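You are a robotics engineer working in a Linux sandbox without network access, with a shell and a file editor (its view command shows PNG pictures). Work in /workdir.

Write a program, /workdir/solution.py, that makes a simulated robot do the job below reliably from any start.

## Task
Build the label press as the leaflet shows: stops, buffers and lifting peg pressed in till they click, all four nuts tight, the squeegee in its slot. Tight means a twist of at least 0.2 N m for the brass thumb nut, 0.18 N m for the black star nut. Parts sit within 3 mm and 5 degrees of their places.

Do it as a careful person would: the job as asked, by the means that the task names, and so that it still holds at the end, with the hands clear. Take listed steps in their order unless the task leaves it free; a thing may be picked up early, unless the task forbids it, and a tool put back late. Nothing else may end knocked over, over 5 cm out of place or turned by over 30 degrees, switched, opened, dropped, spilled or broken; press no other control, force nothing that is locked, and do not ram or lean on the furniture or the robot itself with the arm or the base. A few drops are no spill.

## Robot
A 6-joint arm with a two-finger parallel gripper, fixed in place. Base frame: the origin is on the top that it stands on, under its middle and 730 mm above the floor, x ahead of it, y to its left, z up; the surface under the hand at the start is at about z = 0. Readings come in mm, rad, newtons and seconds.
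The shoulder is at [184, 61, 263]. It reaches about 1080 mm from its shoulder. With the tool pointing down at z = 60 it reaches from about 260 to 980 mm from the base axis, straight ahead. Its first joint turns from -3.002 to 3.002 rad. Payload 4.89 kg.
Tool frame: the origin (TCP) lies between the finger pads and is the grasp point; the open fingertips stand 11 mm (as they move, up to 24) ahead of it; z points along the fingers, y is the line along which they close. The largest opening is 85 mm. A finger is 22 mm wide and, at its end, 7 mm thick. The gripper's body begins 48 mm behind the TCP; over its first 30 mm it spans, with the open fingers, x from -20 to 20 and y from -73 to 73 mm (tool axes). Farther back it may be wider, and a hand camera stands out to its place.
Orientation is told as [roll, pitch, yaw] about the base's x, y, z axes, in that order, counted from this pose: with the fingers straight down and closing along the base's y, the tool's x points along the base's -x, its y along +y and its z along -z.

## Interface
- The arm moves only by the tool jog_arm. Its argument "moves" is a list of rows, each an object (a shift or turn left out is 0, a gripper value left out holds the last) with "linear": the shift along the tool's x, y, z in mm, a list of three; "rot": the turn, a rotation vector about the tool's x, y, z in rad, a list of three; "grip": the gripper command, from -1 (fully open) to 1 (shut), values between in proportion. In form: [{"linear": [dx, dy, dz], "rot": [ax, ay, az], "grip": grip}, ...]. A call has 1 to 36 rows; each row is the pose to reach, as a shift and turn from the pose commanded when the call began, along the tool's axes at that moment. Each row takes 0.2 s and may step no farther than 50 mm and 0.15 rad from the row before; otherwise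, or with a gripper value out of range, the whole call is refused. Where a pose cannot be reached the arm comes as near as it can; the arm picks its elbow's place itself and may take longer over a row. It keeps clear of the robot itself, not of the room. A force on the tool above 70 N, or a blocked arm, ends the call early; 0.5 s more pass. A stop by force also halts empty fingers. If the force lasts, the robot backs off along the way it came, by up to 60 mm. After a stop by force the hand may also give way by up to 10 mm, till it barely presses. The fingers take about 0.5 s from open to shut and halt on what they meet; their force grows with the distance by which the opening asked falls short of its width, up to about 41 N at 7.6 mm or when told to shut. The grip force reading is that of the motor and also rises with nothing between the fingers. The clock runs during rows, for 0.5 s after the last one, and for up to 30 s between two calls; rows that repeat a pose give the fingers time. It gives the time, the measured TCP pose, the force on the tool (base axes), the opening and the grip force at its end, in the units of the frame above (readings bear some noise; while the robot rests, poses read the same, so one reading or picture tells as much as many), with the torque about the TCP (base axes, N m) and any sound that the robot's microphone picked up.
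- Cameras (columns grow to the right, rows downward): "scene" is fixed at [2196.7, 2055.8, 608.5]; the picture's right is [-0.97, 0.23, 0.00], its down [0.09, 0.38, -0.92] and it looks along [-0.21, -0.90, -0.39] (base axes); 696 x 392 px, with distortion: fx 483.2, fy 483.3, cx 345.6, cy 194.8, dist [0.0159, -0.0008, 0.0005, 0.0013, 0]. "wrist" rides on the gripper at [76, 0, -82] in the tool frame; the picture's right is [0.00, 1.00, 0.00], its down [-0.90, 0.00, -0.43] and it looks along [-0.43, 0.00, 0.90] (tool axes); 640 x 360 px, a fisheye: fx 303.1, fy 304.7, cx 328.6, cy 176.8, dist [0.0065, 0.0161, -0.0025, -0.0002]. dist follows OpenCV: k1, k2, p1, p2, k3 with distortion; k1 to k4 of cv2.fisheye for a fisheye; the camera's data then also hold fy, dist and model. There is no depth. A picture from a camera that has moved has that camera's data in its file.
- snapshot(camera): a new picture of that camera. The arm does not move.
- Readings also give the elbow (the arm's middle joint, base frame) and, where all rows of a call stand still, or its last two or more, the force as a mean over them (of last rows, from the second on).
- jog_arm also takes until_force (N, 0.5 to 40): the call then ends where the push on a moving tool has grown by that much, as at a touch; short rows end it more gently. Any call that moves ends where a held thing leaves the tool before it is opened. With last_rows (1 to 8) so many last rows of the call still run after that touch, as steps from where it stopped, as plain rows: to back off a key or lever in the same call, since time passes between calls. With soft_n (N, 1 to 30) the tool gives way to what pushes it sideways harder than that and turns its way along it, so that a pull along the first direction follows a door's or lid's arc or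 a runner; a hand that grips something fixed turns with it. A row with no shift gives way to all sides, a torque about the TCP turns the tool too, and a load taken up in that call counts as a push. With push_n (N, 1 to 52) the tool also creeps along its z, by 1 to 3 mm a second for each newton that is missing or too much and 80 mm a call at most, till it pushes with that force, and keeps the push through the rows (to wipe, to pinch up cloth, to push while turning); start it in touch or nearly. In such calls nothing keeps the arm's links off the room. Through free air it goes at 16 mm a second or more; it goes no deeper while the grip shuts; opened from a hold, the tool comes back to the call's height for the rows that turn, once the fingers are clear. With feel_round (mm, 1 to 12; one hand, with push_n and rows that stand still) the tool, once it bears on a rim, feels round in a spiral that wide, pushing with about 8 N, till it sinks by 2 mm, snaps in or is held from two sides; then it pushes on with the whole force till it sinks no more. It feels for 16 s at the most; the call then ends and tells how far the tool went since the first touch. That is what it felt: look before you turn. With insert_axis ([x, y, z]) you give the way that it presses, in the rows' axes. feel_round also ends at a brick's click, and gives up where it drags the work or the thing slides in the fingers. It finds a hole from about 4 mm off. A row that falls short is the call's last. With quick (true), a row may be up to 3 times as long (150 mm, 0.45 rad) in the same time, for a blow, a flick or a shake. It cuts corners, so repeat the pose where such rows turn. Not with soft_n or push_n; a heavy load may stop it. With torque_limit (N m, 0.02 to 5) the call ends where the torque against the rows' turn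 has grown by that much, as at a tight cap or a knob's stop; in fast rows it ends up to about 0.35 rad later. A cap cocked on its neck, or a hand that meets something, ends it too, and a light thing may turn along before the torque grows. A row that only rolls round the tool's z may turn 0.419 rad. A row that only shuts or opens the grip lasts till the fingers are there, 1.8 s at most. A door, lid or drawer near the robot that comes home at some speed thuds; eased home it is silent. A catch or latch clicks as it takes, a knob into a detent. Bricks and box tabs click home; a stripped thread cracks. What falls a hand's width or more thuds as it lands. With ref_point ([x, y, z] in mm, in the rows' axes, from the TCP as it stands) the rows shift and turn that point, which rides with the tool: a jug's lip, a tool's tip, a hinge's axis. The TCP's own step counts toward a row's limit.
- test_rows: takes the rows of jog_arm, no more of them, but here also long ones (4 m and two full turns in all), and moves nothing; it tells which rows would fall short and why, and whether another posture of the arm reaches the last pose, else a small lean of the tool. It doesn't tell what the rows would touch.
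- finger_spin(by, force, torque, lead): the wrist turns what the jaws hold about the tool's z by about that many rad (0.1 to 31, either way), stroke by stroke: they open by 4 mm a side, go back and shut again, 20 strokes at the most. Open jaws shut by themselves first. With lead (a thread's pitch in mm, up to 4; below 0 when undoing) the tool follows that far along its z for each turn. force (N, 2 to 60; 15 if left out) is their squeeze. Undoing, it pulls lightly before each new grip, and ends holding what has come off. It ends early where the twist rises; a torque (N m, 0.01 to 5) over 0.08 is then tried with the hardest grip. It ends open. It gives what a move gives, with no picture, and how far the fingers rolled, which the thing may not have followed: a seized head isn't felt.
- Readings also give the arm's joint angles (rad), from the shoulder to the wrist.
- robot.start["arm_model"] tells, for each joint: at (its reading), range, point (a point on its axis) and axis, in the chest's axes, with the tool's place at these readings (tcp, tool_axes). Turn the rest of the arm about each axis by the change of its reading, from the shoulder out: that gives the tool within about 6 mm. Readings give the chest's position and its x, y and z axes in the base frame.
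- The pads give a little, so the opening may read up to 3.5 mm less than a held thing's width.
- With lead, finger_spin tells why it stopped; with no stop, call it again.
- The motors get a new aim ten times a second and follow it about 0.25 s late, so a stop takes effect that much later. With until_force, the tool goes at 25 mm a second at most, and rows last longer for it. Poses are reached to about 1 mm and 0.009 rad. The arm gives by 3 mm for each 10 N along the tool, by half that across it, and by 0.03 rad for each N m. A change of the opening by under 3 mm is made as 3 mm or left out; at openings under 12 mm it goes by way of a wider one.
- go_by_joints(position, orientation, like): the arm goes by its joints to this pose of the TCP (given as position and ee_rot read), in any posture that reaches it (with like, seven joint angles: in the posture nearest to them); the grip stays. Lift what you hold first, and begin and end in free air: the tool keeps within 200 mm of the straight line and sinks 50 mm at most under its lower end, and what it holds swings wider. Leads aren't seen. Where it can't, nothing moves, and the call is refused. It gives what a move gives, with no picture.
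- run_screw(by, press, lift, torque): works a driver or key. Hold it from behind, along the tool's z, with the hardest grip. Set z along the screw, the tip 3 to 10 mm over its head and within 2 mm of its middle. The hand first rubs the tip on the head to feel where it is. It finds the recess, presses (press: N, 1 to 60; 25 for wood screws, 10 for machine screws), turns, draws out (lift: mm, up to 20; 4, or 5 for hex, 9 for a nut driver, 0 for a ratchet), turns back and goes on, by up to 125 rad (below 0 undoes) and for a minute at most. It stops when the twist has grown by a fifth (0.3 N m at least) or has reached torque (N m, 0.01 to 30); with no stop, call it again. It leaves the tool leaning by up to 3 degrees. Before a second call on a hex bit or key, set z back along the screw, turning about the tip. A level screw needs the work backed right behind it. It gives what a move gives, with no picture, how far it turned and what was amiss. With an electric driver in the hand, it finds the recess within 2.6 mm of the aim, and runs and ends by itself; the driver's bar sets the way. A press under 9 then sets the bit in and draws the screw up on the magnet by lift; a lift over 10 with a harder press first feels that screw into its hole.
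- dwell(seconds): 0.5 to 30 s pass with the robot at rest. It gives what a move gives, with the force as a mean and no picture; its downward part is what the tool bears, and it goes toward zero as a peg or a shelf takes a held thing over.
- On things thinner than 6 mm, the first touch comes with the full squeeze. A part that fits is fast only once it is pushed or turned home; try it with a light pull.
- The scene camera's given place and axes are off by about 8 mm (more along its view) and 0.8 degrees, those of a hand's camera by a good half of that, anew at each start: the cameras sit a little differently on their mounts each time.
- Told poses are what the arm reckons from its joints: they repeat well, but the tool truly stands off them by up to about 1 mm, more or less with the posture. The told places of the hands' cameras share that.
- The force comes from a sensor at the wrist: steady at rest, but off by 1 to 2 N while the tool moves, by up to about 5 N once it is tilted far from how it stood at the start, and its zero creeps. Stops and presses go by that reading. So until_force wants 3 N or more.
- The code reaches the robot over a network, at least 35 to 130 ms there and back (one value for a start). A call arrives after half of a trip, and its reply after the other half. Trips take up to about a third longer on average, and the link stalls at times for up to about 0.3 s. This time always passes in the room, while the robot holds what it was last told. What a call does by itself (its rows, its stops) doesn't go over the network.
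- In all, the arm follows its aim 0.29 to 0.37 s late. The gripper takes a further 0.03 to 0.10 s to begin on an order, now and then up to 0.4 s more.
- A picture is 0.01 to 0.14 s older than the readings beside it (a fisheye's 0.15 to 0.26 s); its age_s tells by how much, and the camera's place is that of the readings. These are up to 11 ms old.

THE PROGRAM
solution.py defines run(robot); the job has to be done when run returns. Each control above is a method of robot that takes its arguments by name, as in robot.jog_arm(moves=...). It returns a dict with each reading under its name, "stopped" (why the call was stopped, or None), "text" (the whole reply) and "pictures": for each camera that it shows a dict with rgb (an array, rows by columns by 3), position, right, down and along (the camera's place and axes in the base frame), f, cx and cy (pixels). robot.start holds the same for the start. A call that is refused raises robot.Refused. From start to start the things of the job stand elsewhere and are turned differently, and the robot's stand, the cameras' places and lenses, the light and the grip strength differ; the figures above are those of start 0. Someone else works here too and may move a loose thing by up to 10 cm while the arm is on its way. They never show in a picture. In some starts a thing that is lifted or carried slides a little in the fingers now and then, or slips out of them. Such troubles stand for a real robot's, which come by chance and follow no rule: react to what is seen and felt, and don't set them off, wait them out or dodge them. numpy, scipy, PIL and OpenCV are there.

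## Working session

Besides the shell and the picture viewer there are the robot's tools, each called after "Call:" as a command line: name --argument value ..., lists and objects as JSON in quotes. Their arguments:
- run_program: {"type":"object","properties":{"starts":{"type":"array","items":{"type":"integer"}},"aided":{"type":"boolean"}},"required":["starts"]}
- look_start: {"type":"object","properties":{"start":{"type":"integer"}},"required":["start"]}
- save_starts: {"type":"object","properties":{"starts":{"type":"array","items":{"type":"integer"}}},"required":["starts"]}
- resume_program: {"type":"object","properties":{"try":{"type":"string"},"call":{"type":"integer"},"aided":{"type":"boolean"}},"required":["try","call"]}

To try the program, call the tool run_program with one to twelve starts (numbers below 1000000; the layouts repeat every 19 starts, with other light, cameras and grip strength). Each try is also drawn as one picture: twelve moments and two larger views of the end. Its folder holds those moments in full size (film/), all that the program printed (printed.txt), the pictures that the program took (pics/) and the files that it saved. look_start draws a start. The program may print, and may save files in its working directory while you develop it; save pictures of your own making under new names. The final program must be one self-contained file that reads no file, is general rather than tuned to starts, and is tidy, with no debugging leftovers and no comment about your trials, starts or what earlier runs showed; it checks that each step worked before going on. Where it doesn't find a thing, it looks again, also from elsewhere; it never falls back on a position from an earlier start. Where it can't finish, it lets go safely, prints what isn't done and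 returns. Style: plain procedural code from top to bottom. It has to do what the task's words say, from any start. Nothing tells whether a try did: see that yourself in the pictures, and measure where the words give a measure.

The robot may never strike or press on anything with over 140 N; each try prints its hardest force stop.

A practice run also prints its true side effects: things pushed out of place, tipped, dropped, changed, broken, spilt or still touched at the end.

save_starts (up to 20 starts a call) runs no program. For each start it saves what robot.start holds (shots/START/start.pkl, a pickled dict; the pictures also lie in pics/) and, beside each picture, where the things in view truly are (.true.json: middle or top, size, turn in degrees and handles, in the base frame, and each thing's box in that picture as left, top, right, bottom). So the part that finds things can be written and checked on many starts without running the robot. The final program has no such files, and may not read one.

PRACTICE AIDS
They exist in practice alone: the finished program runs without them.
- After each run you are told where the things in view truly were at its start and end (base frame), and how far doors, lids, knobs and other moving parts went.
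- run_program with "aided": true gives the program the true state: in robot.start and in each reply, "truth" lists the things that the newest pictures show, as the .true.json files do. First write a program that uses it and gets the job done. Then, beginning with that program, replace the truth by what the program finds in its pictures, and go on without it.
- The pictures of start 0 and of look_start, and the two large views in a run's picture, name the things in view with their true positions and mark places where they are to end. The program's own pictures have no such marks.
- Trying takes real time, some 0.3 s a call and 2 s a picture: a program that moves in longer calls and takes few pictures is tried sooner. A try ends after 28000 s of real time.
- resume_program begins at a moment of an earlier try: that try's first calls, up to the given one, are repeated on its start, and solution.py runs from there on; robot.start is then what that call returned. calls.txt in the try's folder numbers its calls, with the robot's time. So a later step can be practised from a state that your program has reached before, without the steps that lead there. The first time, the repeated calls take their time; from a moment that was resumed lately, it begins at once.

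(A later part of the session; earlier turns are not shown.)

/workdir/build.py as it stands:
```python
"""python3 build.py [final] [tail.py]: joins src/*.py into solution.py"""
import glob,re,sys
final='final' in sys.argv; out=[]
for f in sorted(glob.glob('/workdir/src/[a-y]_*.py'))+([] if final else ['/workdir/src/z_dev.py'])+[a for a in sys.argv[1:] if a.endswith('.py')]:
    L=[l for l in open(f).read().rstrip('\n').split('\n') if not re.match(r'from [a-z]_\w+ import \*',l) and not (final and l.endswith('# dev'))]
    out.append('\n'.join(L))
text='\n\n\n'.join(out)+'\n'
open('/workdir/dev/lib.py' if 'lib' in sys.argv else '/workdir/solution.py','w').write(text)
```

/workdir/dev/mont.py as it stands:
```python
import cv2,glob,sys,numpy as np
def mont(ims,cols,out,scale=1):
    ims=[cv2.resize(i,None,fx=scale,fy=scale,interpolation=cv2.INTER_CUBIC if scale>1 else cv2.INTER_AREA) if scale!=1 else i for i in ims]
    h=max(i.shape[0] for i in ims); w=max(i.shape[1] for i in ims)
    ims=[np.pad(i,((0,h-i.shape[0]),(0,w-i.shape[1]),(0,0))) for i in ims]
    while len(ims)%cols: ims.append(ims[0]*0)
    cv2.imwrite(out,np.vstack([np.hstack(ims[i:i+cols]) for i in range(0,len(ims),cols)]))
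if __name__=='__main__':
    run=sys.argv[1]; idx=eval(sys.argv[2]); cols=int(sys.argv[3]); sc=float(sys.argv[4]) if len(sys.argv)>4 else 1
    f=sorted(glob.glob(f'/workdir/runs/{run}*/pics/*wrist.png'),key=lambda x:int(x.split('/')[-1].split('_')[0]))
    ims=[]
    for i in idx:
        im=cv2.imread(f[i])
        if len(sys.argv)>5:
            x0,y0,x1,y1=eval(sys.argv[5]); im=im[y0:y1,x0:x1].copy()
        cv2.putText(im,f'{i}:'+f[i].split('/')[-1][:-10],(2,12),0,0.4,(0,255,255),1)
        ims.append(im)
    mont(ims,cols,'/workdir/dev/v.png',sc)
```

```bash
cd /workdir; cat src/e_arm.py src/f_move.py src/g_world.py
```

```text
from d_find import *
# ---------------------------------------------------------------- arm

DOWN = np.diag([-1.0, 1, -1, 1])
FOOT = np.array([60.0, 0, 263])


class Mishap(Exception):
    """A step went otherwise than planned."""


def arm_at(T):
    """For tool poses: whether the arm reaches each, its last joint's angle there, and points along its links."""
    along = T[..., :3, 2]
    wrist3 = T[..., :3, 3] - 242 * along
    level = (wrist3 - FOOT) * (1, 1, 0)
    sine = np.minimum(134 / size(level), 0.99)[..., None]
    out = np.sqrt(1 - sine ** 2) * unit(level) - sine * np.cross(Z, unit(level))
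    side = np.cross(Z, out)
    link = unit(np.cross(along, side))
    wrist2 = wrist3 - 100 * link
    wrist1 = wrist2 - 127 * side
    far, high = dot(wrist1 - FOOT, out), wrist1[..., 2] - FOOT[2]
    span = np.hypot(far, high)
    roll = np.arctan2(dot(np.cross(-link, T[..., :3, 0]), along), dot(-link, T[..., :3, 0]))
    rise = np.arctan2(high, far) + np.arccos(np.clip((425 ** 2 + span ** 2 - 392 ** 2) / (2 * 425 * span), -1, 1))
    elbow = FOOT + 7 * side + 425 * (np.cos(rise)[..., None] * out + np.sin(rise)[..., None] * Z)
    forearm = np.linspace(elbow, wrist1, 12, axis=-2)
    wrist = [np.linspace(*ends, 5, axis=-2) for ends in ((wrist1 - 20 * side, wrist2), (wrist2, wrist3 + 10 * link),
                                                         (wrist3, wrist3 + 100 * along))]
    camera_gap = size(forearm - (T[..., :3, :] @ (96, 0, -110, 1))[..., None, :]).min(-1)
    reached = ((size(level) > 200) & (span > 165) & (span < 790) & (far > np.where(high < -35, 290, 20))
               & (np.abs(roll) < 2.85) & (dot(along, side) > -0.73) & (camera_gap > 72) & (elbow[..., 0] > -85))
    return reached, roll, np.concatenate([forearm[..., 4:, :], *wrist], -2)


def hand_pose(position, yaw, lean=0.0):
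    """The tool with its fingers down, turned by yaw and leaning about the line along which they close."""
    return flat(*position, yaw) @ pose(turn=(0, lean, 0)) @ DOWN


def tool():
    reading = state['reading']
    return pose(reading['position'], Rotation.from_euler('xyz', reading['ee_rot']).as_rotvec()) @ DOWN


def call(control, **arguments):
    """Use one of the robot's controls; tells why it was stopped, or None."""
    state['reading'] = getattr(state['robot'], control)(**arguments)
    state['calls'] = state.get('calls', 0) + 1  # dev
    if state['reading']['stopped']: note('   stopped', control, state['reading']['stopped'], state['reading']['position'], state['reading']['contact_force'])  # dev
    state['clicked'] = state.get('clicked') or 'snap' in state['reading']['text']
    return state['reading']['stopped']


def lean_and_yaw(T):
    """Split a tool's orientation into a lean, as a level rotation vector, and a yaw within the wrist's range."""
    lean, expected = swing(-Z, T[:3, 2]), np.arctan2(T[1, 3], T[0, 3] - FOOT[0]) - 0.3 - arm_at(T)[1]
    return lean, expected + wrap(yaw_of(pose(turn=-lean) @ T @ DOWN) - expected)


def path(stations, pace):
    """Poses along straight lines through the stations, at most pace apart."""
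    poses = stations[:1]
    for start, end in zip(stations, stations[1:]):
        (lean0, yaw0), (lean1, yaw1) = lean_and_yaw(start), lean_and_yaw(end)
        shift, turn = end[:3, 3] - start[:3, 3], np.hypot(size(lean1 - lean0), yaw1 - yaw0)
        count = int(np.ceil(max(size(shift) / pace, turn / 0.135, 1)))
        poses += [pose(start[:3, 3] + t * shift, lean0 + t * (lean1 - lean0)) @ flat(0, 0, 0, yaw0 + t * (yaw1 - yaw0)) @ DOWN
                  for t in np.arange(1, count + 1) / count]
    return poses


def go(*targets, pace=45.0, rest=2, **options):
    """Move through the targets in straight lines; tells why the move was stopped, or None."""
    poses = path([tool(), *targets], pace)
    poses += poses[-1:] * rest
    for first in range(0, len(poses) - 1, 36):
        moves = [inv(poses[first]) @ T for T in poses[first + 1:first + 37]]
        if call('jog_arm', moves=[{'linear': M[:3, 3].tolist(), 'rot': turn_of(M).tolist()} for M in moves], **options):
            return state['reading']['stopped']
    return None


def set_gap(gap):
    call('jog_arm', moves=[{'grip': float(np.clip(1 - gap / 42.5, -1, 1))}] * 2)
    return state['reading']['finger_gap']


def look():
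    picture = state['robot'].snapshot(camera='wrist')['pictures']['wrist']
    state['calls'], state['pics'] = state.get('calls', 0) + 1, state.get('pics', 0) + 1  # dev
    return make_view(picture, tool(), state['reading']['finger_gap'])


def aimed(eye, point, yaw):
    """The tool's pose that puts the camera at eye, with a point in the middle of what the fingers leave of its view."""
    T = pose(turn=swing(-Z, unit(point - eye))) @ hand_pose((0, 0, 0), yaw, 0.3)
    return shifted(T, eye - apply(T, MOUNT[:3, 3]))
from e_arm import *
# ---------------------------------------------------------------- moving clear of things

CRUISE = 78.0
LINK = 40.0
HAND_OUTLINE = skin(HAND_BODY + finger_shape(85)[:2], 45)
OUTLOOK = np.array([450.0, -420, 480])


def things(*kinds):
    return [thing for thing in state['things'] if thing['kind'] in kinds]


def scenery(*but):
    """The shapes of all that is known on the table, but for some things."""
    return shape_of(*(thing for thing in state['things'] if not any(thing is other for other in but)))


def room(points):
    """For sets of points, how near each set comes to the leaflet, its stand, or the wall at the table's end."""
    stand = moved([box(-3, 0, -210, 210, 0, 297)], LEAFLET_LEAN) + [box(-200, -133, -210, 210, 0, 265)]
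    shape = [solid for leaflet in things('leaflet') for solid in moved(stand, leaflet['pose'])]
    if 'table' in state:
        shape += moved([box(-1000, 1000, -1500, -620, 0, 1500)], state['table'])
    return distances(shape, points.reshape(-1, 3)).min(0).reshape(points.shape[:-1]).min(-1, initial=1e3)


def is_free(T, load=()):
    """Whether the arm reaches T with the hand, what it carries and its own links well clear of the leaflet and the wall."""
    reached, _, links = arm_at(T)
    points = apply(T, np.r_[HAND_OUTLINE, np.reshape(load, (-1, 3))])
    return reached and room(points) > 12 and room(links) > LINK + 10 and links[:, 2].min() > CRUISE + LINK


def raised(T, load=(), height=CRUISE):
    """The pose straight above T at which the hand and its load clear a height."""
    points = apply(T, np.r_[corners(HAND_BODY + finger_shape(0) + finger_shape(85)), np.reshape(load, (-1, 3))])
    return shifted(T, max(height - points[:, 2].min(), 0) * Z)


def route(start, target, load=()):
    """The stations of a way up from start, across, and down to the target, or None."""
    for height in CRUISE + np.array([0, 25, 55, 100, 160, 230]):
        first, last = raised(start, load, height), raised(target, load, height)
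        yaw = (lean_and_yaw(first)[1] + lean_and_yaw(last)[1]) / 2
        outside = raised(hand_pose((530, (first[1, 3] + last[1, 3]) / 2, 0), yaw), load, height)
        for stations in ([first, last], [first, outside, last]):
            way = [raised(T, load, height) for T in path(stations, 40)]
            if all(is_free(T, load) for T in way[1:]):
                return way + [target]
    return None


def travel(target, load=()):
    stations = route(tool(), target, load)
    if stations is None:
        raise Mishap('there is no free way')
    if size(tool()[:3, 3] - stations[0][:3, 3]) > 3 and go(stations[0], pace=20, rest=0):
        raise Mishap('the hand was stopped as it rose')
    last_leg = size(target[:3, 3] - stations[-2][:3, 3]) > 3
    if go(*stations[1:-1], rest=0 if last_leg else 2) or last_leg and go(target, pace=15):
        raise Mishap('the hand was stopped on its way')
    if size(tool()[:3, 3] - target[:3, 3]) > 5:
        raise Mishap('the arm fell short')


def look_from(eye, point, yaw=None, load=()):
    """A view of a point from eye, or from nearer the middle of the table if need be, with the least turn of the hand."""
    eye, point = np.array(eye, float), np.array(point, float)
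    yaw = lean_and_yaw(tool())[1] if yaw is None else yaw
    for inward in (0, 0.12, 0.25, 0.4, 0.6, 0.8):
        for turn in sorted(np.arange(-6, 6) * np.pi / 6, key=abs):
            T = aimed(eye + inward * (OUTLOOK - eye), point, yaw + turn)
            if is_free(T, load) and raised(T, load)[2, 3] == T[2, 3] and route(tool(), T, load):
                travel(T, load)
                return look()
    raise Mishap('no place to look from')
from f_move import *
# ---------------------------------------------------------------- looking round

BENCH = np.array([430.0, -400]), np.array([330.0, 600])
LARGE = ('hinge bar', 'screen', 'strip', 'squeegee')
SMALL = tuple(kind for kind in PARTS if kind not in LARGE)


def loose(*kinds):
    return [thing for thing in things(*kinds) if not thing.get('built')]


def press_so_far():
    return [thing for thing in state['things'] if thing.get('built')]


def forget(gone):
    state['things'] = [thing for thing in state['things'] if not any(thing is other for other in gone)]


def look_over(centre, reach, height, yaw=0.0):
    """Views that show each point of an area from two places or more."""
    rows, columns = np.maximum(np.round(2 * np.array(reach) / height / (0.62, 0.8)), (1, 2))
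    views = []
    for i in np.arange(1, 2 * rows, 2) / rows - 1:
        for j in (np.arange(1, 2 * columns, 2) / columns - 1)[::-1 if len(views) // columns % 2 else 1]:
            x = centre[0] + i * reach[0]
            eye = x, centre[1] + j * max(reach[1], 110), height
            views.append(look_from(eye, (x, centre[1] + 0.7 * j * reach[1], 20), yaw))
    return views


def renew_parts(views, centre, reach, kinds):
    """Replace what is known of the loose parts in an area by what the views show; gives the parts found."""
    forget([thing for thing in loose(*kinds) if all(np.abs(middle(thing)[:2] - centre) < np.subtract(reach, 12))])
    wanted = {kind: PARTS[kind][0] - len(things(kind)) for kind in kinds}
    found = find_parts(views, wanted, centre, reach, state['things'])
    state['things'] += found
    return found


def renew_board(views, name, centre, reach):
    known = things(name)
    forget(known)
    board = best(known + [find_fixture(views, name, centre, reach, scenery())])
    if board['score'] > 0.35:
        state['things'].append(board)


def fit_together(views, group, fitted, T, slack):
    """Move a group of things as one, by the edges of some of them; tells whether they are where they were."""
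    others = near(scenery(*fitted), T[:3, 3], 250)
    found, share = fit(views, moved(shape_of(*fitted), inv(T)), T, slack, others, (6, 4, 2.5, 1.5))
    note('   refit', group[0]['kind'], (inv(T) @ found)[:3, 3], turn_of(inv(T) @ found) * 1000, share)  # dev
    for thing in group if share > 0.4 else ():
        thing['pose'] = found @ inv(T) @ thing['pose']
    return share > 0.4


def refit(views, group):
    """Correct the poses of the press or a board; what turns with the hinge has some play of its own."""
    T, hinged = group[0]['pose'], [thing for thing in group if thing['kind'] in HINGED]
    fixed = [thing for thing in group if thing['kind'] not in HINGED]
    is_there = fit_together(views, group, fixed, flat(*T[:2, 3], 0, yaw_of(T)), (4, 4, 0.4, 0.002, 0.002, 0.03))
    if is_there and hinged:
        fit_together(views, hinged, hinged, group[0]['pose'] @ flat(-64, 0, 0), (0.4, 2, 0.02, 1e-4, 1e-4, 0.008))
    return is_there


def check_fixture(group):
    """Look where the press or a board stands, and find it again if it has been moved."""
    were = [thing['pose'] for thing in group]
    views = look_over(were[0][:2, 3], (150, 150), 330)
    if refit(views, group):
        return
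    for found in (find_fixture(views, group[0]['kind'], were[0][:2, 3], (320, 320)).get('pose', were[0]), were[0]):
        for thing, was in zip(group, were):
            thing['pose'] = found @ inv(were[0]) @ was
        if refit(views, group):
            return


def search(kind, spot, views=()):
    """Look for the parts of a kind round a spot and then farther and farther out, till none is missing."""
    kinds = [other for other in PARTS if PARTS[other][1] == PARTS[kind][1]]
    span = span_of(kind)
    tiles = sorted(apply(state['table'], grid((-120, 90), np.arange(-480, 481, 240), [0]))[:, :2], key=lambda tile: size(tile - spot[:2]))
    for centre, reach in [(spot[:2], span + 45), (spot[:2], span + 150)] + [(tile, span + 140) for tile in tiles]:
        views = views or look_over(centre, (reach, reach), np.clip(2.3 * reach, 175, 250 + 0.6 * span))
        found, views = renew_parts(views, centre, (reach, reach), kinds), ()
        note('   search', kind, centre, reach, [describe(thing) for thing in found])  # dev
        if len(things(kind)) == PARTS[kind][0]:
            return


def find_base(views):
    """Find the base, and calibrate the camera on it from all round."""
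    base = find_fixture(views, 'base', *BENCH)
    if base['score'] < 0.2:
        base = find_fixture(look_over(*BENCH, 400), 'base', *BENCH)
    if base['score'] < 0.2:
        raise Mishap('the base is not to be seen')
    centre = base['pose'][:3, 3]
    stands = ((0, 0, 260, 0), (90, 0, 270, 0), (0, -90, 260, -1.6), (0, 70, 280, -1.6), (-50, 0, 300, -3),
              (90, 0, 260, -3), (0, 60, 280, 1.2))
    close = [look_from(centre + stand[:3], centre, stand[3]) for stand in stands]
    T, share = fit(views + close, SHAPES['base'], base['pose'], LEVEL, reaches=(14, 10, 7, 5, 3, 2, 1.5), calibrate=True)
    note('base', T[:3, 3], yaw_of(T), share, state['mount_error'][:3, 3], turn_of(state['mount_error']) * 1000)  # dev
    state['record'] += close  # dev
    if share < 0.5:
        raise Mishap('the base could not be measured')
    return dict(base, pose=T, built=True)


def survey():
    """Find the leaflet, the base, the two boards and the parts on them."""
    go(shifted(tool(), (390 - tool()[2, 3]) * Z), rest=0)
    overview = []
    for eye, point in [((400, y, 480), (400, y, 0)) for y in (-750, -420, -90)] + [((480, -420, 480), (200, -420, 60))]:
        go(aimed(np.array(eye, float), np.array(point, float), 0))
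        overview.append(look())
    state['record'] = list(overview)  # dev
    balance_white(overview)
    state['things'] = [find_leaflet(overview)]
    state['things'] = [find_base(overview), find_leaflet(overview)]
    renew_parts(overview, *BENCH, ['screen'])
    for name in ('fittings board', 'screen board'):
        renew_board(overview, name, *BENCH)
    state['table'] = find_table(overview, things('base', 'fittings board', 'screen board'))
    for name, kinds, offset, reach, height in (('fittings board', SMALL, 300, (195, 185), 240),
                                               ('screen board', LARGE, -300, (250, 280), 270)):
        centre = apply(state['table'], (0, offset, 0))[:2]
        views = look_over(centre, reach, height)
        state['record'] += views  # dev
        renew_board(views, name, centre, (280, 280))
        renew_parts(views, centre, np.add(reach, 20), kinds)
    for kind in PARTS:
        if len(things(kind)) < PARTS[kind][0]:
            search(kind, apply(state['table'], (0, 300 if kind in SMALL else -300, 0)))
    for thing in state['things']: note(describe(thing))  # dev
```

```bash
cd /workdir; cat src/h_plan.py
```

```text
from g_world import *
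# ---------------------------------------------------------------- choosing a grip

OPENING = 7
TOPPLING = pose((0, 0, 8.3), (0, 0.97, 0))  # The strip, let go so, falls from its edge onto its face.
MAP_CORNER, MAP_SIZE = np.array([0, -1200]), np.array([900, 1600])

# Where the fingers may take hold of each part: a solid, and the axis along which they close on it.
HANDLES = {
    **{kind: [(SHAPES[kind][0], Y)] for kind in NUTS},
    **{kind: [(SHAPES[kind][0], Y), (SHAPES[kind][-1], Y), (box(-3, 3, -3, 3, *length), Z)]
       for kind, length in zip(PEGS, ((-8.7, 11), (-8.7, 12.7), (-9.5, 23.7)))},
    'shim': [(SHAPES['shim'][0], axis) for axis in (X, Y)],
    'keeper': [(SHAPES['keeper'][0], axis) for axis in (X, Y, Z)],
    'block': [(box(-33, 33, -13, 13, 0, 14.8), axis) for axis in (X, Y)],
    'hinge bar': [(box(-9.7, 9.7, -85, 85, 8, 19.7), X)],
    'screen': list(zip(SHAPES['screen'][1:5], (Y, Y, X, X))),
    'strip': [(SHAPES['strip'][0], axis) for axis in (X, Z)],
    'squeegee': [(SHAPES['squeegee'][0], Y), (box(-45, 45, -8, 8, 0, 58), Z)],
}


def symmetries(kind):
    """The turns that leave a part as it was."""
    if kind in ROUND:
        return [flat(0, 0, 0, k * np.pi / 12) for k in range(24)]
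    axes = (Z, X, Y) if kind in ('shim', 'keeper', 'strip') else (Z,) if kind in ('block', 'squeegee') else ()
    return [np.eye(4)] + [pose(turn=np.pi * axis) for axis in axes]


@functools.lru_cache(None)
def hand_points(width):
    """Points on the fingers' ends, on their links and on the hand's body, as the hand opens from a grip."""
    fingers = moved(finger_shape(width + OPENING), pose((0, 0, fingertip(width) - fingertip(width + OPENING))))
    ends = [(sort, place @ pose(-np.sign(place[1, 3]) * Y), half + Y) for sort, place, half in fingers[:2]]
    ends = skin(ends, 3.7)
    is_low = ends[:, 2] > fingertip(width) - 20
    return ends[is_low], np.r_[ends[~is_low][::4], skin(fingers[2:], 9)], skin(HAND_BODY, 16)


@functools.lru_cache(None)
def grips(kind):
    """The ways to grip a part: the tool's poses in its frame, the widths between the pads, and what each costs."""
    found = []
    for (sort, place, half), across in HANDLES[kind]:
        width, (a, b) = 2 * half @ across, [axis for axis in (X, Y, Z) if axis @ across == 0]
        if sort == 'rod':
            face = apply(place, grid([0], [0], np.arange(0.25 - half[2], half[2], 0.5)))
            ideal, angles = min(len(face), 20), np.arange(13)
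            slides, depths = (1.3, 2.6, 4, 6, 8, 9.5, 11), (2, 3, 3.7, 4.4, 5.2, 6, 7, 8.5, 10, 12, 14)
        else:
            face = apply(place, grid(*(np.arange(0.5 - h, h) if h else [0] for h in half * (1 - across))))
            ideal, angles = np.minimum(np.sort([2 * half @ a, 2 * half @ b]), (15, 20)).prod(), np.arange(1 if kind in PEGS else 24)
            slides, depths = (4, 8, 13, 22, 35, 48, 60), (4, 5.5, 7, 8.5, 10, 12, 14, 16)
        hand = np.concatenate(hand_points(width))
        for angle, slide in grid(angles * np.pi / 12, np.r_[0, slides, np.negative(slides)]):
            along = np.cos(angle) * b + np.sin(angle) * a
            side = np.cross(across, along)
            under = face[np.abs((face - place[:3, 3]) @ side - slide) < 10]
            for depth in depths if len(under) else ():
                tip = (under @ along).min() - 0.4 + depth
                touch = under[under @ along < tip]
                G = np.eye(4)
                G[:3, :3] = np.c_[side, across, along]
                G[:3, 3] = place[:3, 3] + slide * side + (tip - fingertip(width) - place[:3, 3] @ along) * along
                if len(touch) < 0.4 * ideal or distances(SHAPES[kind], apply(G, hand)).min() < 1.2:
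                    continue
                off_centre = (touch.mean(0) - G[:3, 3]) @ side
                cost = 9 * max(1 - len(touch) / ideal, 0) ** 2 + 0.02 * off_centre ** 2 + 0.04 * size(touch.mean(0)[:2])
                cost += 0.02 * width + 0.5 * abs(np.sin(2 * angle)) + 0.5 * max(5 - depth, 0)
                found += [(G @ flat(0, 0, 0, flip), width, cost) for flip in (0, np.pi)]
    return tuple(np.array(column) for column in zip(*found))


def height_maps(shape):
    """For each of some distances, a map of the highest surface within that distance of each point of the bench."""
    top = np.zeros(MAP_SIZE, np.float32)
    for points in sorted(map(hull, solids(shape)), key=lambda points: points[:, 2].max()):
        outline = cv2.convexHull(np.int32(16 * (points[:, :2] - MAP_CORNER)[:, ::-1]))
        cv2.fillConvexPoly(top, outline, points[:, 2].max(), shift=4)
    return {r: cv2.dilate(top, cv2.getStructuringElement(cv2.MORPH_ELLIPSE if r < 5 else cv2.MORPH_RECT, (2 * r + 1,) * 2))
            for r in (0, 1, 2, 4, 8, 35)}


def placed(poses, points):
    return np.float32(points) @ np.float32(poses[:, :3, :3]).transpose(0, 2, 1) + np.float32(poses[:, None, :3, 3])


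def sunk(points, *maps):
    """For each map and set of points, how far the lowest of the points is under the map's surface."""
    cells = np.clip(np.int32(points[..., :2] - MAP_CORNER + 0.5), 0, MAP_SIZE - 1)
    return [(top[cells[..., 0], cells[..., 1]] - points[..., 2]).max(1) for top in maps]


def crowding(poses, widths, maps, allowance, roll=0.0):
    """What it costs to put the hand at each pose, with the last joint near an angle, and by how much it has to
    stay higher, within an allowance."""
    lean, slant = np.arccos(np.clip(-poses[:, 2, 2], -1, 1)), np.arcsin(np.clip(np.abs(poses[:, 2, 1]), 0, 1))
    cost, lift = np.full(len(poses), np.inf), np.zeros(len(poses))
    for width in np.unique(widths):
        ends, links, body = hand_points(width)
        chosen = np.flatnonzero((lean < 1.15) & (slant < 0.7) & (widths == width))
        chosen = chosen[sunk(placed(poses[chosen], ends[::7]), maps[1])[0] + 0.9 <= allowance]
        tight, close, clear = sunk(placed(poses[chosen], ends), maps[1], maps[2], maps[4])
        links_tight, links_clear = sunk(placed(poses[chosen], links), maps[4], maps[8])
        need = np.max([tight + 0.9, links_tight + 1.5, sunk(placed(poses[chosen], body), maps[8])[0] + 4, 0 * tight], 0)
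        T = poses[chosen]
        T[:, 2, 3] += need
        reached, rolls, arm = arm_at(T)
        spare = np.minimum(room(arm) - LINK, room(placed(T, HAND_OUTLINE)) - 6)
        is_fine = (need <= allowance) & reached & (spare > 2) & (sunk(arm, maps[35])[0] < -LINK - 4)
        cost[chosen] = np.where(is_fine, 0.4 * need + 1.5 * (close > need) + 0.6 * (clear > need) + 0.5 * (links_clear > need)
                                + 0.4 * np.maximum(tight + 2 - need, 0) + 0.06 * (rolls - roll) ** 2
                                + 0.15 * np.maximum(15 - spare, 0), np.inf)
        lift[chosen] = need
    return cost + 1.5 * lean ** 2 + 4 * slant ** 2, lift


def ways_to_hold(part, T, usable, allowance, roll=0.0):
    """For each usable grip, the best of the turns of a part at T that look alike: its cost, the turn, and the lift."""
    kind, (G, widths, _) = part['kind'], grips(part['kind'])
    maps, turns = height_maps(scenery(part, *things('leaflet'))), np.array(symmetries(kind))
    if kind in ROUND:
        turns = flat(0, 0, 0, np.arctan2(T[2, 1], T[2, 0])) @ turns
    costs, lifts = np.full((len(turns), len(G)), np.inf), np.zeros((len(turns), len(G)))
    for k, turn in enumerate(turns):
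        costs[k, usable], lifts[k, usable] = crowding(T @ turn @ G[usable], widths[usable], maps, allowance, roll)
    choice = costs.argmin(0), np.arange(len(G))
    return costs[choice], turns[choice[0]], lifts[choice]


def over_grip(T, height):
    """The pose by some height over T from which the pads slide down to T in their own planes."""
    up = Z - T[2, 1] * T[:3, 1]
    return shifted(T, height * up / up[2])


def plan_picks(part):
    return ways_to_hold(part, part['pose'], slice(None), 0.6)


def plan_move(part, picks, place, allowance, to_spin=False):
    """The best of the picks with which to put a part at a place, or None; it may be let go above the place by an
    allowance. A nut that is to be spun has to be held along the tool's axis."""
    G, widths, total = grips(part['kind'])
    total = total + picks[0]
    if to_spin:
        total[(G[:, 2, 2] > -0.999) | (size(G[:, :2, 3]) > 0.1)] = np.inf
    if not np.isfinite(total.min()):
        return None
    costs, turns, lifts = ways_to_hold(part, place, np.isfinite(total), allowance, -0.3 * to_spin)
    total = total + 1.3 * costs
    for j in np.argsort(total)[:min(np.isfinite(total).sum(), 60):4]:
        pick, load = part['pose'] @ picks[1][j] @ G[j], apply(inv(G[j]), corners(SHAPES[part['kind']]))
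        if route(pick, place @ turns[j] @ G[j], load) and route(tool(), over_grip(pick, 45)):
            return {'spin': picks[1][j], 'rise': picks[2][j], 'grip': G[j], 'width': widths[j],
                    'place': place, 'turn': turns[j], 'lift': lifts[j], 'cost': total[j]}
    return None


def rack_places(part):
    """The rack's empty holes, those with the most room round them first."""
    others = [middle(thing) for thing in loose(*PARTS) if thing is not part] + [1e3 * Z]
    places = [board['pose'] @ pose((x, y, 21)) for board in things('fittings board') for x, y in RACK_HOLES]
    room = [size(others - T[:3, 3]).min() for T in places]
    return [places[i] for i in np.argsort(room)[::-1] if room[i] > 20]


def flat_places(part):
    """The ways to lay a part on the roomiest spots of the boards."""
    kind, span = part['kind'], span_of(part['kind'])
    top = height_maps(scenery(part, *things('leaflet')))[0][::4, ::4]

    def highest(field, reach):
        return cv2.dilate(field, cv2.getStructuringElement(cv2.MORPH_ELLIPSE, (2 * int(reach / 4) + 1,) * 2))

    spots = np.c_[grid(*map(range, top.shape)) * 4 + MAP_CORNER, top.ravel()]
    is_flat = (highest(top, span + 14) + highest(-top, span + 14) < 1) & (np.abs(top - 9) < 2)
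    cost = sum(highest(top, span + reach) - top for reach in (25, 45, 80)).ravel() + 0.25 * np.abs(spots[:, 0] - 480)
    cost += 0.02 * size(spots - part['pose'][:3, 3]) + 3 * np.maximum(np.abs(size(spots[:, :2] - FOOT[:2]) - 560) - 230, 0)
    cost[~is_flat.ravel()] = np.inf
    ways = sorted(rests(kind)[kind in PEGS:], key=lambda T: -T[2, 2]) if kind != 'strip' else [np.eye(4), TOPPLING]
    for _ in range(3):
        if np.isfinite(cost.min()):
            spot = spots[cost.argmin()]
            cost[size(spots - spot) < 70] = np.inf
            yaws = (1.6, -1.6, 3.1, 0) if kind in ROUND else (1.6, 0, 0.8, -0.8)
            yield from (flat(*spot, yaw) @ rest for rest in ways for yaw in yaws)


def plan_way(part, goal, halts):
    """The first move of a part toward its goal, or None; it may be put down on the way so many times."""
    kind, picks = part['kind'], plan_picks(part)
    plan = plan_move(part, picks, goal, ENTRY[kind][1], kind in NUTS)
    if plan or halts == 0:
        return plan
    for place in (rack_places(part)[:3] if kind in PEGS else []) + [*flat_places(part)] * (halts > (kind in PEGS)):
        plan = plan_move(part, picks, place, ENTRY[kind][1] if kind in PEGS and place[2, 2] > 0.9 else 1.5)
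        if plan:
            was, part['pose'] = part['pose'], place
            onward = kind == 'strip' or plan_way(part, goal, halts - 1)
            part['pose'] = was
            if onward:
                return plan
    return None
```

```bash
cd /workdir; cat src/i_job.py; cat src/z_dev.py
```

```text
from h_plan import *
# ---------------------------------------------------------------- handling a part

def measure(part, views, slack, reaches=(6, 4, 2.5, 1.5), axes=np.eye(3), least=SURE):
    """Correct a part's pose by some views; tells whether it is where it was."""
    seen = judge(views, part['kind'], part['pose'], slack, near(scenery(part), middle(part), 160), reaches, axes)
    note('   measure', part['kind'], seen['pose'][:3, 3] - part['pose'][:3, 3], turn_of(seen['pose'] @ inv(part['pose'])) * 1000, seen['score'], seen['share'], seen['contrast'])  # dev
    is_there = (seen['score'] > least or seen['contrast'] > max(0.55, 1.7 * least)
                or PARTS[part['kind']][1] == 'light' and seen['share'] > 0.55)
    if is_there:
        part['pose'] = seen['pose']
    return is_there


def lower(T, force=5.0):
    """Go gently to T or till the hand meets something; tells how far it stayed above T."""
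    go(T, pace=2, rest=1, until_force=force)
    return tool()[2, 3] - T[2, 3]


def rise(height):
    go(over_grip(tool(), height), pace=15, rest=1)


def is_held(plan):
    return -4.5 < state['reading']['finger_gap'] - plan['width'] < 2


def take(part, plan):
    """Grip a part where a last look shows it."""
    def pick(height):
        return over_grip(part['pose'] @ plan['grip'], plan['rise'] + height)

    part['pose'] = part['pose'] @ plan['spin']
    set_gap(plan['width'] + OPENING)
    top = corners(shape_of(part))[:, 2].max()
    above = top - corners(moved(finger_shape(plan['width'])[:2], pick(0)))[:, 2].min()
    travel(pick(above + 30))
    if not measure(part, [look()], (3, 3, 0.3, 0.02, 0.02, 0.08)):
        raise Mishap(f"the {part['kind']} is not where it was")
    go(pick(above + 3), pace=15, rest=0, until_force=10)
    short = lower(pick(0), 6)
    note('   pick short', short, state['reading']['contact_force'])  # dev
    if short > 2.5:
        raise Mishap(f"the fingers did not get down beside the {part['kind']}")
    if short > 0.8:
        rise(0.8)
    set_gap(0)
    note('   gap', state['reading']['finger_gap'], plan['width'], state['reading']['contact_force'])  # dev
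    if not is_held(plan):
        raise Mishap(f"the fingers did not get the {part['kind']}")
    state['held'] = {'part': part, 'hold': inv(tool()) @ part['pose'], 'from': tool(), **plan}


def load():
    return corners(moved(SHAPES[state['held']['part']['kind']], state['held']['hold']))


def follow_hand():
    """Bring the held part's pose up to date."""
    held = state['held']
    held['part']['pose'] = tool() @ held['hold']
    if not is_held(held):
        raise Mishap(f"the {held['part']['kind']} slipped out of the fingers")


def aim(group):
    """Measure the held part and what it goes on in one view."""
    held, view = state['held'], look()
    follow_hand()
    if not refit([view], group):
        raise Mishap(f"the {group[0]['kind']} is not where it was")
    axes = tool()[:3, :3]
    if not (measure(held['part'], [view], (1, 1, 0.15, 0.006, 0.01, 0.006), (4, 2.5, 1.5), axes, 0.2)
            or measure(held['part'], [view], (5, 1, 5, 0.02, 0.2, 0.02), (14, 9, 6, 4, 2.5, 1.5), axes)):
        raise Mishap(f"the {held['part']['kind']} has shifted in the fingers")
    held['hold'] = inv(tool()) @ held['part']['pose']


def fit_in(group, host):
    """Carry the held part to its place on a host that is one of a group, and lower it in."""
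    held = state['held']
    kind, on_host = held['part']['kind'], inv(host['pose']) @ held['place'] @ held['turn']
    entry, allowance = ENTRY[kind]
    depth = entry - 2.2 if kind in NUTS else held['lift']
    deep_enough = entry - 3 if kind in PEGS else max(depth + 1.2, allowance + 0.5)

    def over(height, aside=(0, 0)):
        return shifted(host['pose'] @ on_host @ inv(held['hold']), (*aside, height))

    travel(over(entry + 14), load())
    rings = [radius * np.array([np.cos(a), np.sin(a)]) for radius, count in ((1, 6), (2, 10)) for a in np.arange(count) * 2 * np.pi / count]
    for attempt, aside in enumerate([(0, 0)] * 2 + rings):
        if attempt < 2:
            aim(group)
        go(over(entry + 2, aside), pace=6, until_force=10)
        left = lower(over(depth - 0.7, aside)) + depth - 0.7
        note('   fit_in', attempt, aside, 'left', left, 'depth', depth, state['reading']['contact_force'], state['reading']['moment'])  # dev
        if kind in PEGS and deep_enough < left < entry + 1 and attempt < 2:
            call('jog_arm', moves=[{}] * 2, push_n=8, feel_round=3, insert_axis=(-tool()[2, :3]).tolist())
            left = tool()[2, 3] - over(0)[2, 3]
            note('   felt', tool()[:3, 3] - over(0)[:3, 3], state['reading']['contact_force'])  # dev
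        follow_hand()
        if left < deep_enough:
            return
        if left > entry + 1:  # The part has slid down in the fingers.
            held['hold'] = inv(tool()) @ shifted(held['part']['pose'], (entry - left) * Z)
        rise(max(entry - left, 0) + (2 if attempt else 14))
    raise Mishap(f'the {kind} does not go in')


def set_down(T):
    """Carry the held part to where the tool is at T, and lower it till it rests."""
    travel(shifted(T, 12 * Z), load())
    lower(T, 4)
    follow_hand()


def let_go():
    held, state['held'] = state['held'], None
    set_gap(held['width'] + OPENING)
    rise(45)


def tighten(nut):
    """Spin the held nut down its stud till it is tight."""
    start = tool()[2, 3]
    for _ in range(6):
        stopped = call('finger_spin', by=31, lead=PITCH[nut['kind']], torque=0.3)
        note('   spin', tool()[2, 3] - start, str(stopped)[:60])  # dev
        if stopped:
            break
    nut['pose'] = shifted(nut['pose'], (tool()[2, 3] - start) * Z)
    nut['tight'] = 'torque asked' in (stopped or '')


def touch(part):
    """Put the shut fingertips on the top of a part."""
    points = corners(shape_of(part))
    spot = np.r_[middle(part)[:2], points[:, 2].max()]
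    poses = np.array([hand_pose(spot, yaw, lean) @ pose(-fingertip(0) * Z) for yaw in np.arange(24) * np.pi / 12 for lean in (0, 0.25)])
    cost, _ = crowding(poses, np.zeros(len(poses)), height_maps(scenery(part, *things('leaflet'))), 2)
    if not np.isfinite(cost.min()):
        raise Mishap(f"the fingertips cannot get at the {part['kind']}")
    T = poses[(cost + 0.1 * size(poses[:, :3, 0] - tool()[:3, 0])).argmin()]
    set_gap(0)
    travel(shifted(T, 8 * Z))
    lower(shifted(T, -8 * Z), 4)


def push_down(limit):
    """Push till there is a click or the force passes a limit, giving way sideways so as not to cock a peg."""
    at_rest = np.array(state['reading']['contact_force'])
    for _ in range(18):
        force = state['reading']['contact_force'] - at_rest
        note('    press', force, tool()[:3, 3], state['clicked'])  # dev
        if state['clicked'] or force[2] > limit:
            break
        go(shifted(tool(), (*0.15 * force[:2], -2)))
    go(shifted(tool(), 0.27 * force[2] * Z), pace=4)


def press_in(peg):
    """Press a peg that stands in its hole till it clicks."""
    touch(peg)
    push_down(50)
    rise(45)
    if not state['clicked']:
        raise Mishap(f"the {peg['kind']} did not click")


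def nudge(part):
    """Draw a part out from between its neighbours with the fingertips."""
    points, maps = inside_of(part['kind'], part['pose']), height_maps(scenery(part))
    points[:, 2] = bottom(part['kind'], part['pose']) + 2

    def hemmed_in(shift):
        way = np.concatenate([points + t * shift for t in (0.25, 0.5, 0.75, 1)])
        return (3, 1, 1) @ np.sum(np.array(sunk(way[:, None], maps[0], maps[4], maps[8])) > 0, 1)

    shifts = [length * flat(0, 0, 0, k * np.pi / 8)[:3, 0] for length in (12, 17, 22) for k in range(16)]
    shift = min(shifts, key=lambda shift: (not on_table(middle(part) + shift, 12), hemmed_in(shift)))
    touch(part)
    note('   nudge', shift, state['reading']['contact_force'], tool()[:3, 3])  # dev
    go(shifted(tool(), shift), pace=2, push_n=8)
    note('   nudged', state['reading']['contact_force'], tool()[:3, 3])  # dev
    rise(30)
    search(part['kind'], middle(part) + shift)


# ---------------------------------------------------------------- the job

def is_at(part, goal):
    """Whether a part is at its place; a peg or a nut may still have to go down."""
    kind = part['kind']
    off = inv(goal) @ part['pose']
    turn = size(swing(Z, off[:3, 2])) if kind in ROUND else min(size(turn_of(off @ alike)) for alike in symmetries(kind))
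    shift = apply(inv(goal), middle(part)) - middle({'kind': kind, 'pose': np.eye(4)})
    return size(shift[:2]) < 2.8 and -4 < shift[2] < (9 if kind in ROUND else 4) and turn < (0.2 if kind in ROUND else 0.08)


def advance(part, host, place):
    """Take a part one move nearer to its place on its host."""
    kind, goal = part['kind'], host['pose'] @ pose(place)
    plan = plan_way(part, goal, 2)
    note('  plan', describe(part), plan and ('goal' if plan['place'] is goal else plan['place'][:3, 3], plan['cost'], plan['width'], plan['lift']))  # dev
    if plan is None:
        return nudge(part)
    was_there = is_at(part, goal)
    take(part, plan)
    if plan['place'] is goal:
        if not was_there:
            fit_in(press_so_far(), host)
        if kind in NUTS:
            tighten(part)
        if kind in PEGS:
            push_down(32 if plan['lift'] < 0.5 else 5)
    elif kind in PEGS and plan['place'][2, 2] > 0.9:
        fit_in(things('fittings board'), things('fittings board')[0])
    else:
        set_down(shifted(plan['place'] @ plan['turn'] @ inv(state['held']['hold']), plan['lift'] * Z))
    let_go()
    view = look()
    if plan['place'] is goal:
        refit([view], press_so_far())
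    part['pose'] = (host['pose'] @ pose(place) if plan['place'] is goal else plan['place']) @ plan['turn']
    if not measure(part, [view], (0.6, 0.6, 3, 0.02, 0.02, 0.02) if plan['place'] is goal else (3, 3, 0.3, 0.02, 0.02, 0.1)):
        raise Mishap(f'the {kind} is not where it was put')


def recover(part):
    """Put back what the hand holds, and look where the press and a part are."""
    held = state.get('held')
    if held and is_held(held):
        set_down(held['from'])
    if held:
        part['pose'] = tool() @ held['hold']
        let_go()
    else:
        set_gap(state['reading']['finger_gap'] + 4)
    check_fixture(press_so_far())
    reach = span_of(part['kind']) + 45
    views = look_over(middle(part), (reach, reach), max(2.3 * reach, 175))
    if not measure(part, views, (2, 2, 2, 0.05, 0.05, 0.05), least=0.45):
        search(part['kind'], middle(part), views)


def do_step(kind, host_kind, place):
    """Bring a part to its place and make it fast there; tells whether that was done."""
    host = next(thing for thing in press_so_far() if thing['kind'] == host_kind)
    part, state['clicked'], upset = {'kind': kind, 'pose': pose((*BENCH[0], 0))}, False, False
    for _ in range(14):
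        try:
            if upset or not loose(kind):
                recover(part)
            upset, goal = False, host['pose'] @ pose(place)
            if not loose(kind):
                return False
            part = max(loose(kind), key=lambda thing: 9 * is_at(thing, goal) + thing['pose'][2, 2] + thing['score'])
            if not is_at(part, goal) or kind in NUTS and not part.get('tight'):
                advance(part, host, place)
                continue
            if kind in PEGS and not state['clicked']:
                press_in(part)
            if kind not in NUTS:
                part['pose'] = shifted(part['pose'], (middle({'kind': kind, 'pose': goal}) - middle(part)) * Z)
            part['built'] = True
            return True
        except Mishap as mishap:
            print(f'{kind}: {mishap}')
            note('  MISHAP', mishap)  # dev
            upset = True
    return False


def centre_hinge():
    """Slide what turns with the hinge to the middle of its play."""
    base, strip = things('base')[0], things('strip')[0]
    for _ in range(3):
        off = np.mean([apply(inv(base['pose']), middle(thing))[1] for thing in things('hinge bar', 'screen')])
        note('  hinge off', [apply(inv(base['pose']), middle(thing))[:2] for thing in things('hinge bar', 'screen')])  # dev
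        plan = abs(off) > 1.2 and plan_move(strip, plan_picks(strip), strip['pose'], 0.6)
        if not plan:
            return
        take(strip, plan)
        go(shifted(tool(), -off * base['pose'][:3, 1]), pace=1)
        let_go()
        refit([look()], press_so_far())


def run(robot):
    state.update(robot=robot, reading=robot.start, things=[])
    done = 0
    try:
        survey()
        for step in STEPS:
            note('STEP', done, step); save(done)  # dev
            if not do_step(*step):
                break
            done += 1
        else:
            centre_hinge()
    except (Mishap, robot.Refused) as trouble:
        print(trouble)
    if state.get('held'):
        lower(shifted(tool(), -tool()[2, 3] * Z))
        let_go()
    set_gap(state['reading']['finger_gap'] + OPENING)
    go(raised(tool(), height=150), pace=20)
    for thing in press_so_far(): note('final', thing['kind'], apply(inv(things('base')[0]['pose']), thing['pose'][:3, 3]))  # dev
    print('The press is built.' if done == len(STEPS) else 'Not done: ' + ', '.join(step[0] for step in STEPS[done:]))
    note('END', done)  # dev
import builtins, pickle, time
np.set_printoptions(precision=2, suppress=True, linewidth=200)
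T0 = time.time()
def note(*a):
    a = [round(float(x), 2) if isinstance(x, (float, np.floating)) else x for x in a]
    builtins.print(f"[{time.time()-T0:4.0f}s c{state.get('calls',0)} p{state.get('pics',0)}]", *a, file=open('log.txt', 'a') if 'robot' in state else None)
def describe(t):
    T = t['pose']
    return f"{t['kind']} {middle(t).round(1)} yaw {np.degrees(yaw_of(T)):.0f} tilt {np.degrees(np.arccos(np.clip(T[2,2],-1,1))):.0f} score {t['score']:.2f} sh {t.get('share',0):.2f}"
def slim(V): return [dict({k: v[k] for k in ('told', 'tool', 'fingers', 'lens')}, rgb=v['rgb'].astype(np.uint8)) for v in V]
def fat(V): return [dict(v, rgb=v['rgb'].astype(np.float32)) for v in V]
def save(step):
    pickle.dump({k: state[k] for k in ('things', 'mount_error', 'white', 'table', 'calls', 'pics')}, open(f'state_{step}.pkl', 'wb'))
```

```bash
cd /workdir; ls dev; cat dev/w.py; cat dev/lg.sh; ls runs | tail -30; ls runs/032_start57 | head -40
```

```text
__pycache__
a.txt
a4.png
a9.png
b.txt
ba1.py
ba2.py
cal.pkl
cal0.npy
cal14.npy
cal_0.pkl
cal_1.pkl
cal_10.pkl
cal_11.pkl
cal_12.pkl
cal_13.pkl
cal_14.pkl
cal_15.pkl
cal_16.pkl
cal_17.pkl
cal_18.pkl
cal_2.pkl
cal_3.pkl
cal_4.pkl
cal_5.pkl
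cal_6.pkl
cal_7.pkl
cal_8.pkl
cal_9.pkl
cam.py
col.pkl
d2.py
det_0.png
det_1.png
det_10.png
det_11.png
det_12.png
det_13.png
det_14.png
det_15.png
det_16.png
det_17.png
det_18.png
det_19.png
det_2.png
det_20.png
det_21.png
det_22.png
det_23.png
det_24.png
det_25.png
det_26.png
det_27.png
det_28.png
det_29.png
det_3.png
det_30.png
det_31.png
det_32.png
det_33.png
det_34.png
det_35.png
det_36.png
det_37.png
det_4.png
det_5.png
det_6.png
det_7.png
det_8.png
det_9.png
dv.py
e1.py
e2.py
e3.py
e4.py
e5.py
e6.py
e7.py
fx_19.pkl
fx_20.pkl
fx_21.pkl
fx_22.pkl
fx_23.pkl
fx_24.pkl
fx_25.pkl
fx_26.pkl
fx_27.pkl
fx_28.pkl
fx_29.pkl
fx_30.pkl
fx_31.pkl
fx_32.pkl
fx_33.pkl
fx_34.pkl
fx_35.pkl
fx_36.pkl
fx_37.pkl
g1.py
g2.py
g3.py
g4.py
gt.py
gt_0.pkl
gt_1.pkl
gt_10.pkl
gt_11.pkl
gt_12.pkl
gt_13.pkl
gt_14.pkl
gt_15.pkl
gt_16.pkl
gt_17.pkl
gt_18.pkl
gt_2.pkl
gt_3.pkl
gt_4.pkl
gt_5.pkl
gt_6.pkl
gt_7.pkl
gt_8.pkl
gt_9.pkl
leaf0.png
leaf1.png
leaf2.png
lg.sh
lib.py
lib0.py
m0.png
m1.png
m1.py
m2.png
m2.py
m3.png
m3.py
m4.py
me15.npy
mk.py
mont.py
mot.py
n1.py
n10.py
n2.py
n3.py
n4.py
n5.py
n6.py
n7.py
n8.py
n9.py
o1.py
o2.py
o3.py
o4.py
p1.py
p2.py
p3.py
p4.py
p5.py
p6.py
p7.py
par.sh
pics.py
q1.py
q10.py
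q11.py
q2.py
q3.py
q4.py
q5.py
q6.py
q7.py
q8.py
q9.py
r1.py
s1.py
s2.py
s3.py
shapes.py
showlog.sh
stats.py
sub.py
t1.py
t2.py
t_probe.py
t_sc.py
t_sq.py
t_sq2.py
t_sq3.py
t_strip.py
tail.py
tail_survey.py
truth_all.txt
truths.py
v.png
v1.png
v2.png
vis.py
w.py
world_19.pkl
world_20.pkl
world_21.pkl
world_22.pkl
world_23.pkl
world_24.pkl
world_25.pkl
world_26.pkl
world_27.pkl
world_28.pkl
world_29.pkl
world_30.pkl
world_31.pkl
world_32.pkl
world_33.pkl
world_34.pkl
world_35.pkl
world_36.pkl
world_37.pkl
xp.py
import sys,glob; sys.path.insert(0,'/workdir/dev')
import subprocess; subprocess.run('cd /workdir; python3 build.py lib',shell=True) if 'nobuild' not in sys.argv else None
from lib import *
from mont import mont
def load(n,pat='02[0-4]'):
    V,state['mount_error'],state['white'],state['things']=pickle.load(open(sorted(glob.glob(f'/workdir/runs/{pat}_start{n}/survey.pkl'))[-1],'rb')); return fat(V)
def overlay(view,items,scale=3,crop=None,others=(),pad=15):
    im=cv2.resize(np.clip(view['rgb'],0,255).astype(np.uint8)[:,:,::-1],None,fx=scale,fy=scale,interpolation=cv2.INTER_CUBIC).copy()
    allp=[np.zeros((0,2))]
    for shape,T in items:
        p,px,n,_=visible_edges(view,shape,T,others); allp.append(px)
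        for q in px: cv2.circle(im,(int(round((q[0]+.5)*scale-.5)),int(round((q[1]+.5)*scale-.5))),1 if scale>2 else 0,(0,255,0),-1)
    if crop:
        a=np.concatenate(allp)
        if len(a)==0: return im[:10,:10]
        x0,y0=np.maximum(a.min(0)-pad,0).astype(int); x1,y1=(a.max(0)+pad).astype(int)
        im=im[y0*scale:y1*scale,x0*scale:x1*scale]
    return im
import json
def run_view(run,p,gap=30):
    f=sorted(glob.glob(f'/workdir/runs/{run}*/pics/*wrist.png'),key=lambda x:int(x.split('/')[-1].split('_')[0]))[p]  # p as in the log: 0 is the start picture
    pic=json.load(open(f[:-3]+'json')); pic['rgb']=cv2.imread(f)[:,:,::-1]
    v=make_view(pic,np.eye(4),gap); return make_view(pic,v['told']@inv(MOUNT),gap)
def run_state(run,step):
    state.update(pickle.load(open(glob.glob(f'/workdir/runs/{run}*/state_{step}.pkl')[0],'rb')))
def world(n):
    V=load(n); state['mount_error'],state['things']=pickle.load(open(f'/workdir/dev/world_{n}.pkl','rb'))
    state['table']=find_table(V[:4],things('base','fittings board','screen board')); return V
# lg.sh RUN FROM_PATTERN N [grep -v pattern]
f=$(ls -d /workdir/runs/${1}*|head -1)
sed -E -e 's/stopped jog_arm stopped in row [0-9]+: the force on the tool changed by as much as was asked[^[]*/FORCE /' -e 's/np\.float64\((-?[0-9]+\.[0-9])[0-9e-]*\)/\1/g' -e 's/^\[ *[0-9]+s /[/' -e 's/ +/ /g' $f/log.txt | grep -v "${4:-FORCE }" | awk -v p="$2" '$0~p{f=1} f' | head -$3 | cut -c1-200
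022_start34
022_start35
022_start36
022_start37
023_start22
023_start30
024_start22
024_start30
025_start22
025_start30
026_start23
026_start24
026_start31
026_start33
026_start36
027_start38
027_start43
027_start49
027_start55
028_start49
029_start49
030_start49
031_start49
032_start57
032_start58
032_start59
032_start60
032_start61
032_start62
032_start63
calls.txt
film
film.png
log.txt
pics
printed.txt
solution.py
state_0.pkl
state_1.pkl
state_2.pkl
state_3.pkl
state_4.pkl
```

```bash
cd /workdir; ls -t dev/*.py | head -20; grep -l "find_parts" dev/*.py; cat dev/par.sh; for f in $(ls -t $(grep -l "find_parts\|renew_parts" dev/*.py | grep -v lib) | head -2); do echo == $f; cat $f; done; cat dev/sub.py
```

```text
dev/lib.py
dev/t_sc.py
dev/tail.py
dev/t_sq3.py
dev/stats.py
dev/t_probe.py
dev/t_sq2.py
dev/t_sq.py
dev/q1.py
dev/q11.py
dev/q10.py
dev/q9.py
dev/p1.py
dev/mk.py
dev/q8.py
dev/w.py
dev/q7.py
dev/t_strip.py
dev/q6.py
dev/q2.py
dev/lib.py
dev/n2.py
dev/n4.py
dev/q2.py
dev/t2.py
export OMP_NUM_THREADS=1 OPENBLAS_NUM_THREADS=1; cd /workdir/dev; python3 ../build.py lib; python3 $1 "${2:-range(19,29)}" nobuild > a.txt 2>&1 & python3 $1 "${3:-range(29,38)}" nobuild > b.txt 2>&1; wait; cat a.txt b.txt
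== dev/q2.py
from w import *
for n in range(19,38):
    V=world(n); sq=things('squeegee')
    b=things('screen board')[0]
    forget(sq)
    t=time.time(); f=find_parts(V[17:],{'squeegee':1},b['pose'][:2,3],(270,280),state['things'])
    print(n,[(describe(s),(inv(b['pose'])@s['pose'])[:3,3].round(1)) for s in f],round(time.time()-t,1),np.array(sorted([round(a['score'],2) for a in state['all']])[::-1][:4]))
== dev/e7.py
from sub import *
between('g_world.py',"    for name in ('fittings board', 'screen board'):","    for kind in PARTS:",'''    for name in ('fittings board', 'screen board'):
        renew_board(overview, name, *BENCH)
    state['table'] = find_table(overview, things('base', 'fittings board', 'screen board'))
    for name, kinds, offset, reach, height in (('fittings board', SMALL, 300, (195, 185), 240),
                                               ('screen board', LARGE, -300, (250, 280), 270)):
        centre = apply(state['table'], (0, offset, 0))[:2]
        views = look_over(centre, reach, height)
        state['record'] += views  # dev
        renew_board(views, name, centre, (280, 280))
        renew_parts(views, centre, np.add(reach, 20), kinds)
''')
sub('g_world.py',"def refit(views",'''def renew_board(views, name, centre, reach):
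    known = things(name)
    forget(known)
    board = best(known + [find_fixture(views, name, centre, reach, scenery())])
    if board['score'] > 0:
        state['things'].append(board)


def refit(views''')
def sub(f,a,b,n=1):
    f='/workdir/src/'+f; s=open(f).read(); assert s.count(a)==n,(f,s.count(a),a); open(f,'w').write(s.replace(a,b))
def between(f,a,b,new):
    f='/workdir/src/'+f; s=open(f).read(); i=s.index(a); j=s.index(b,i) if b else len(s); open(f,'w').write(s[:i]+new+s[j:])
```

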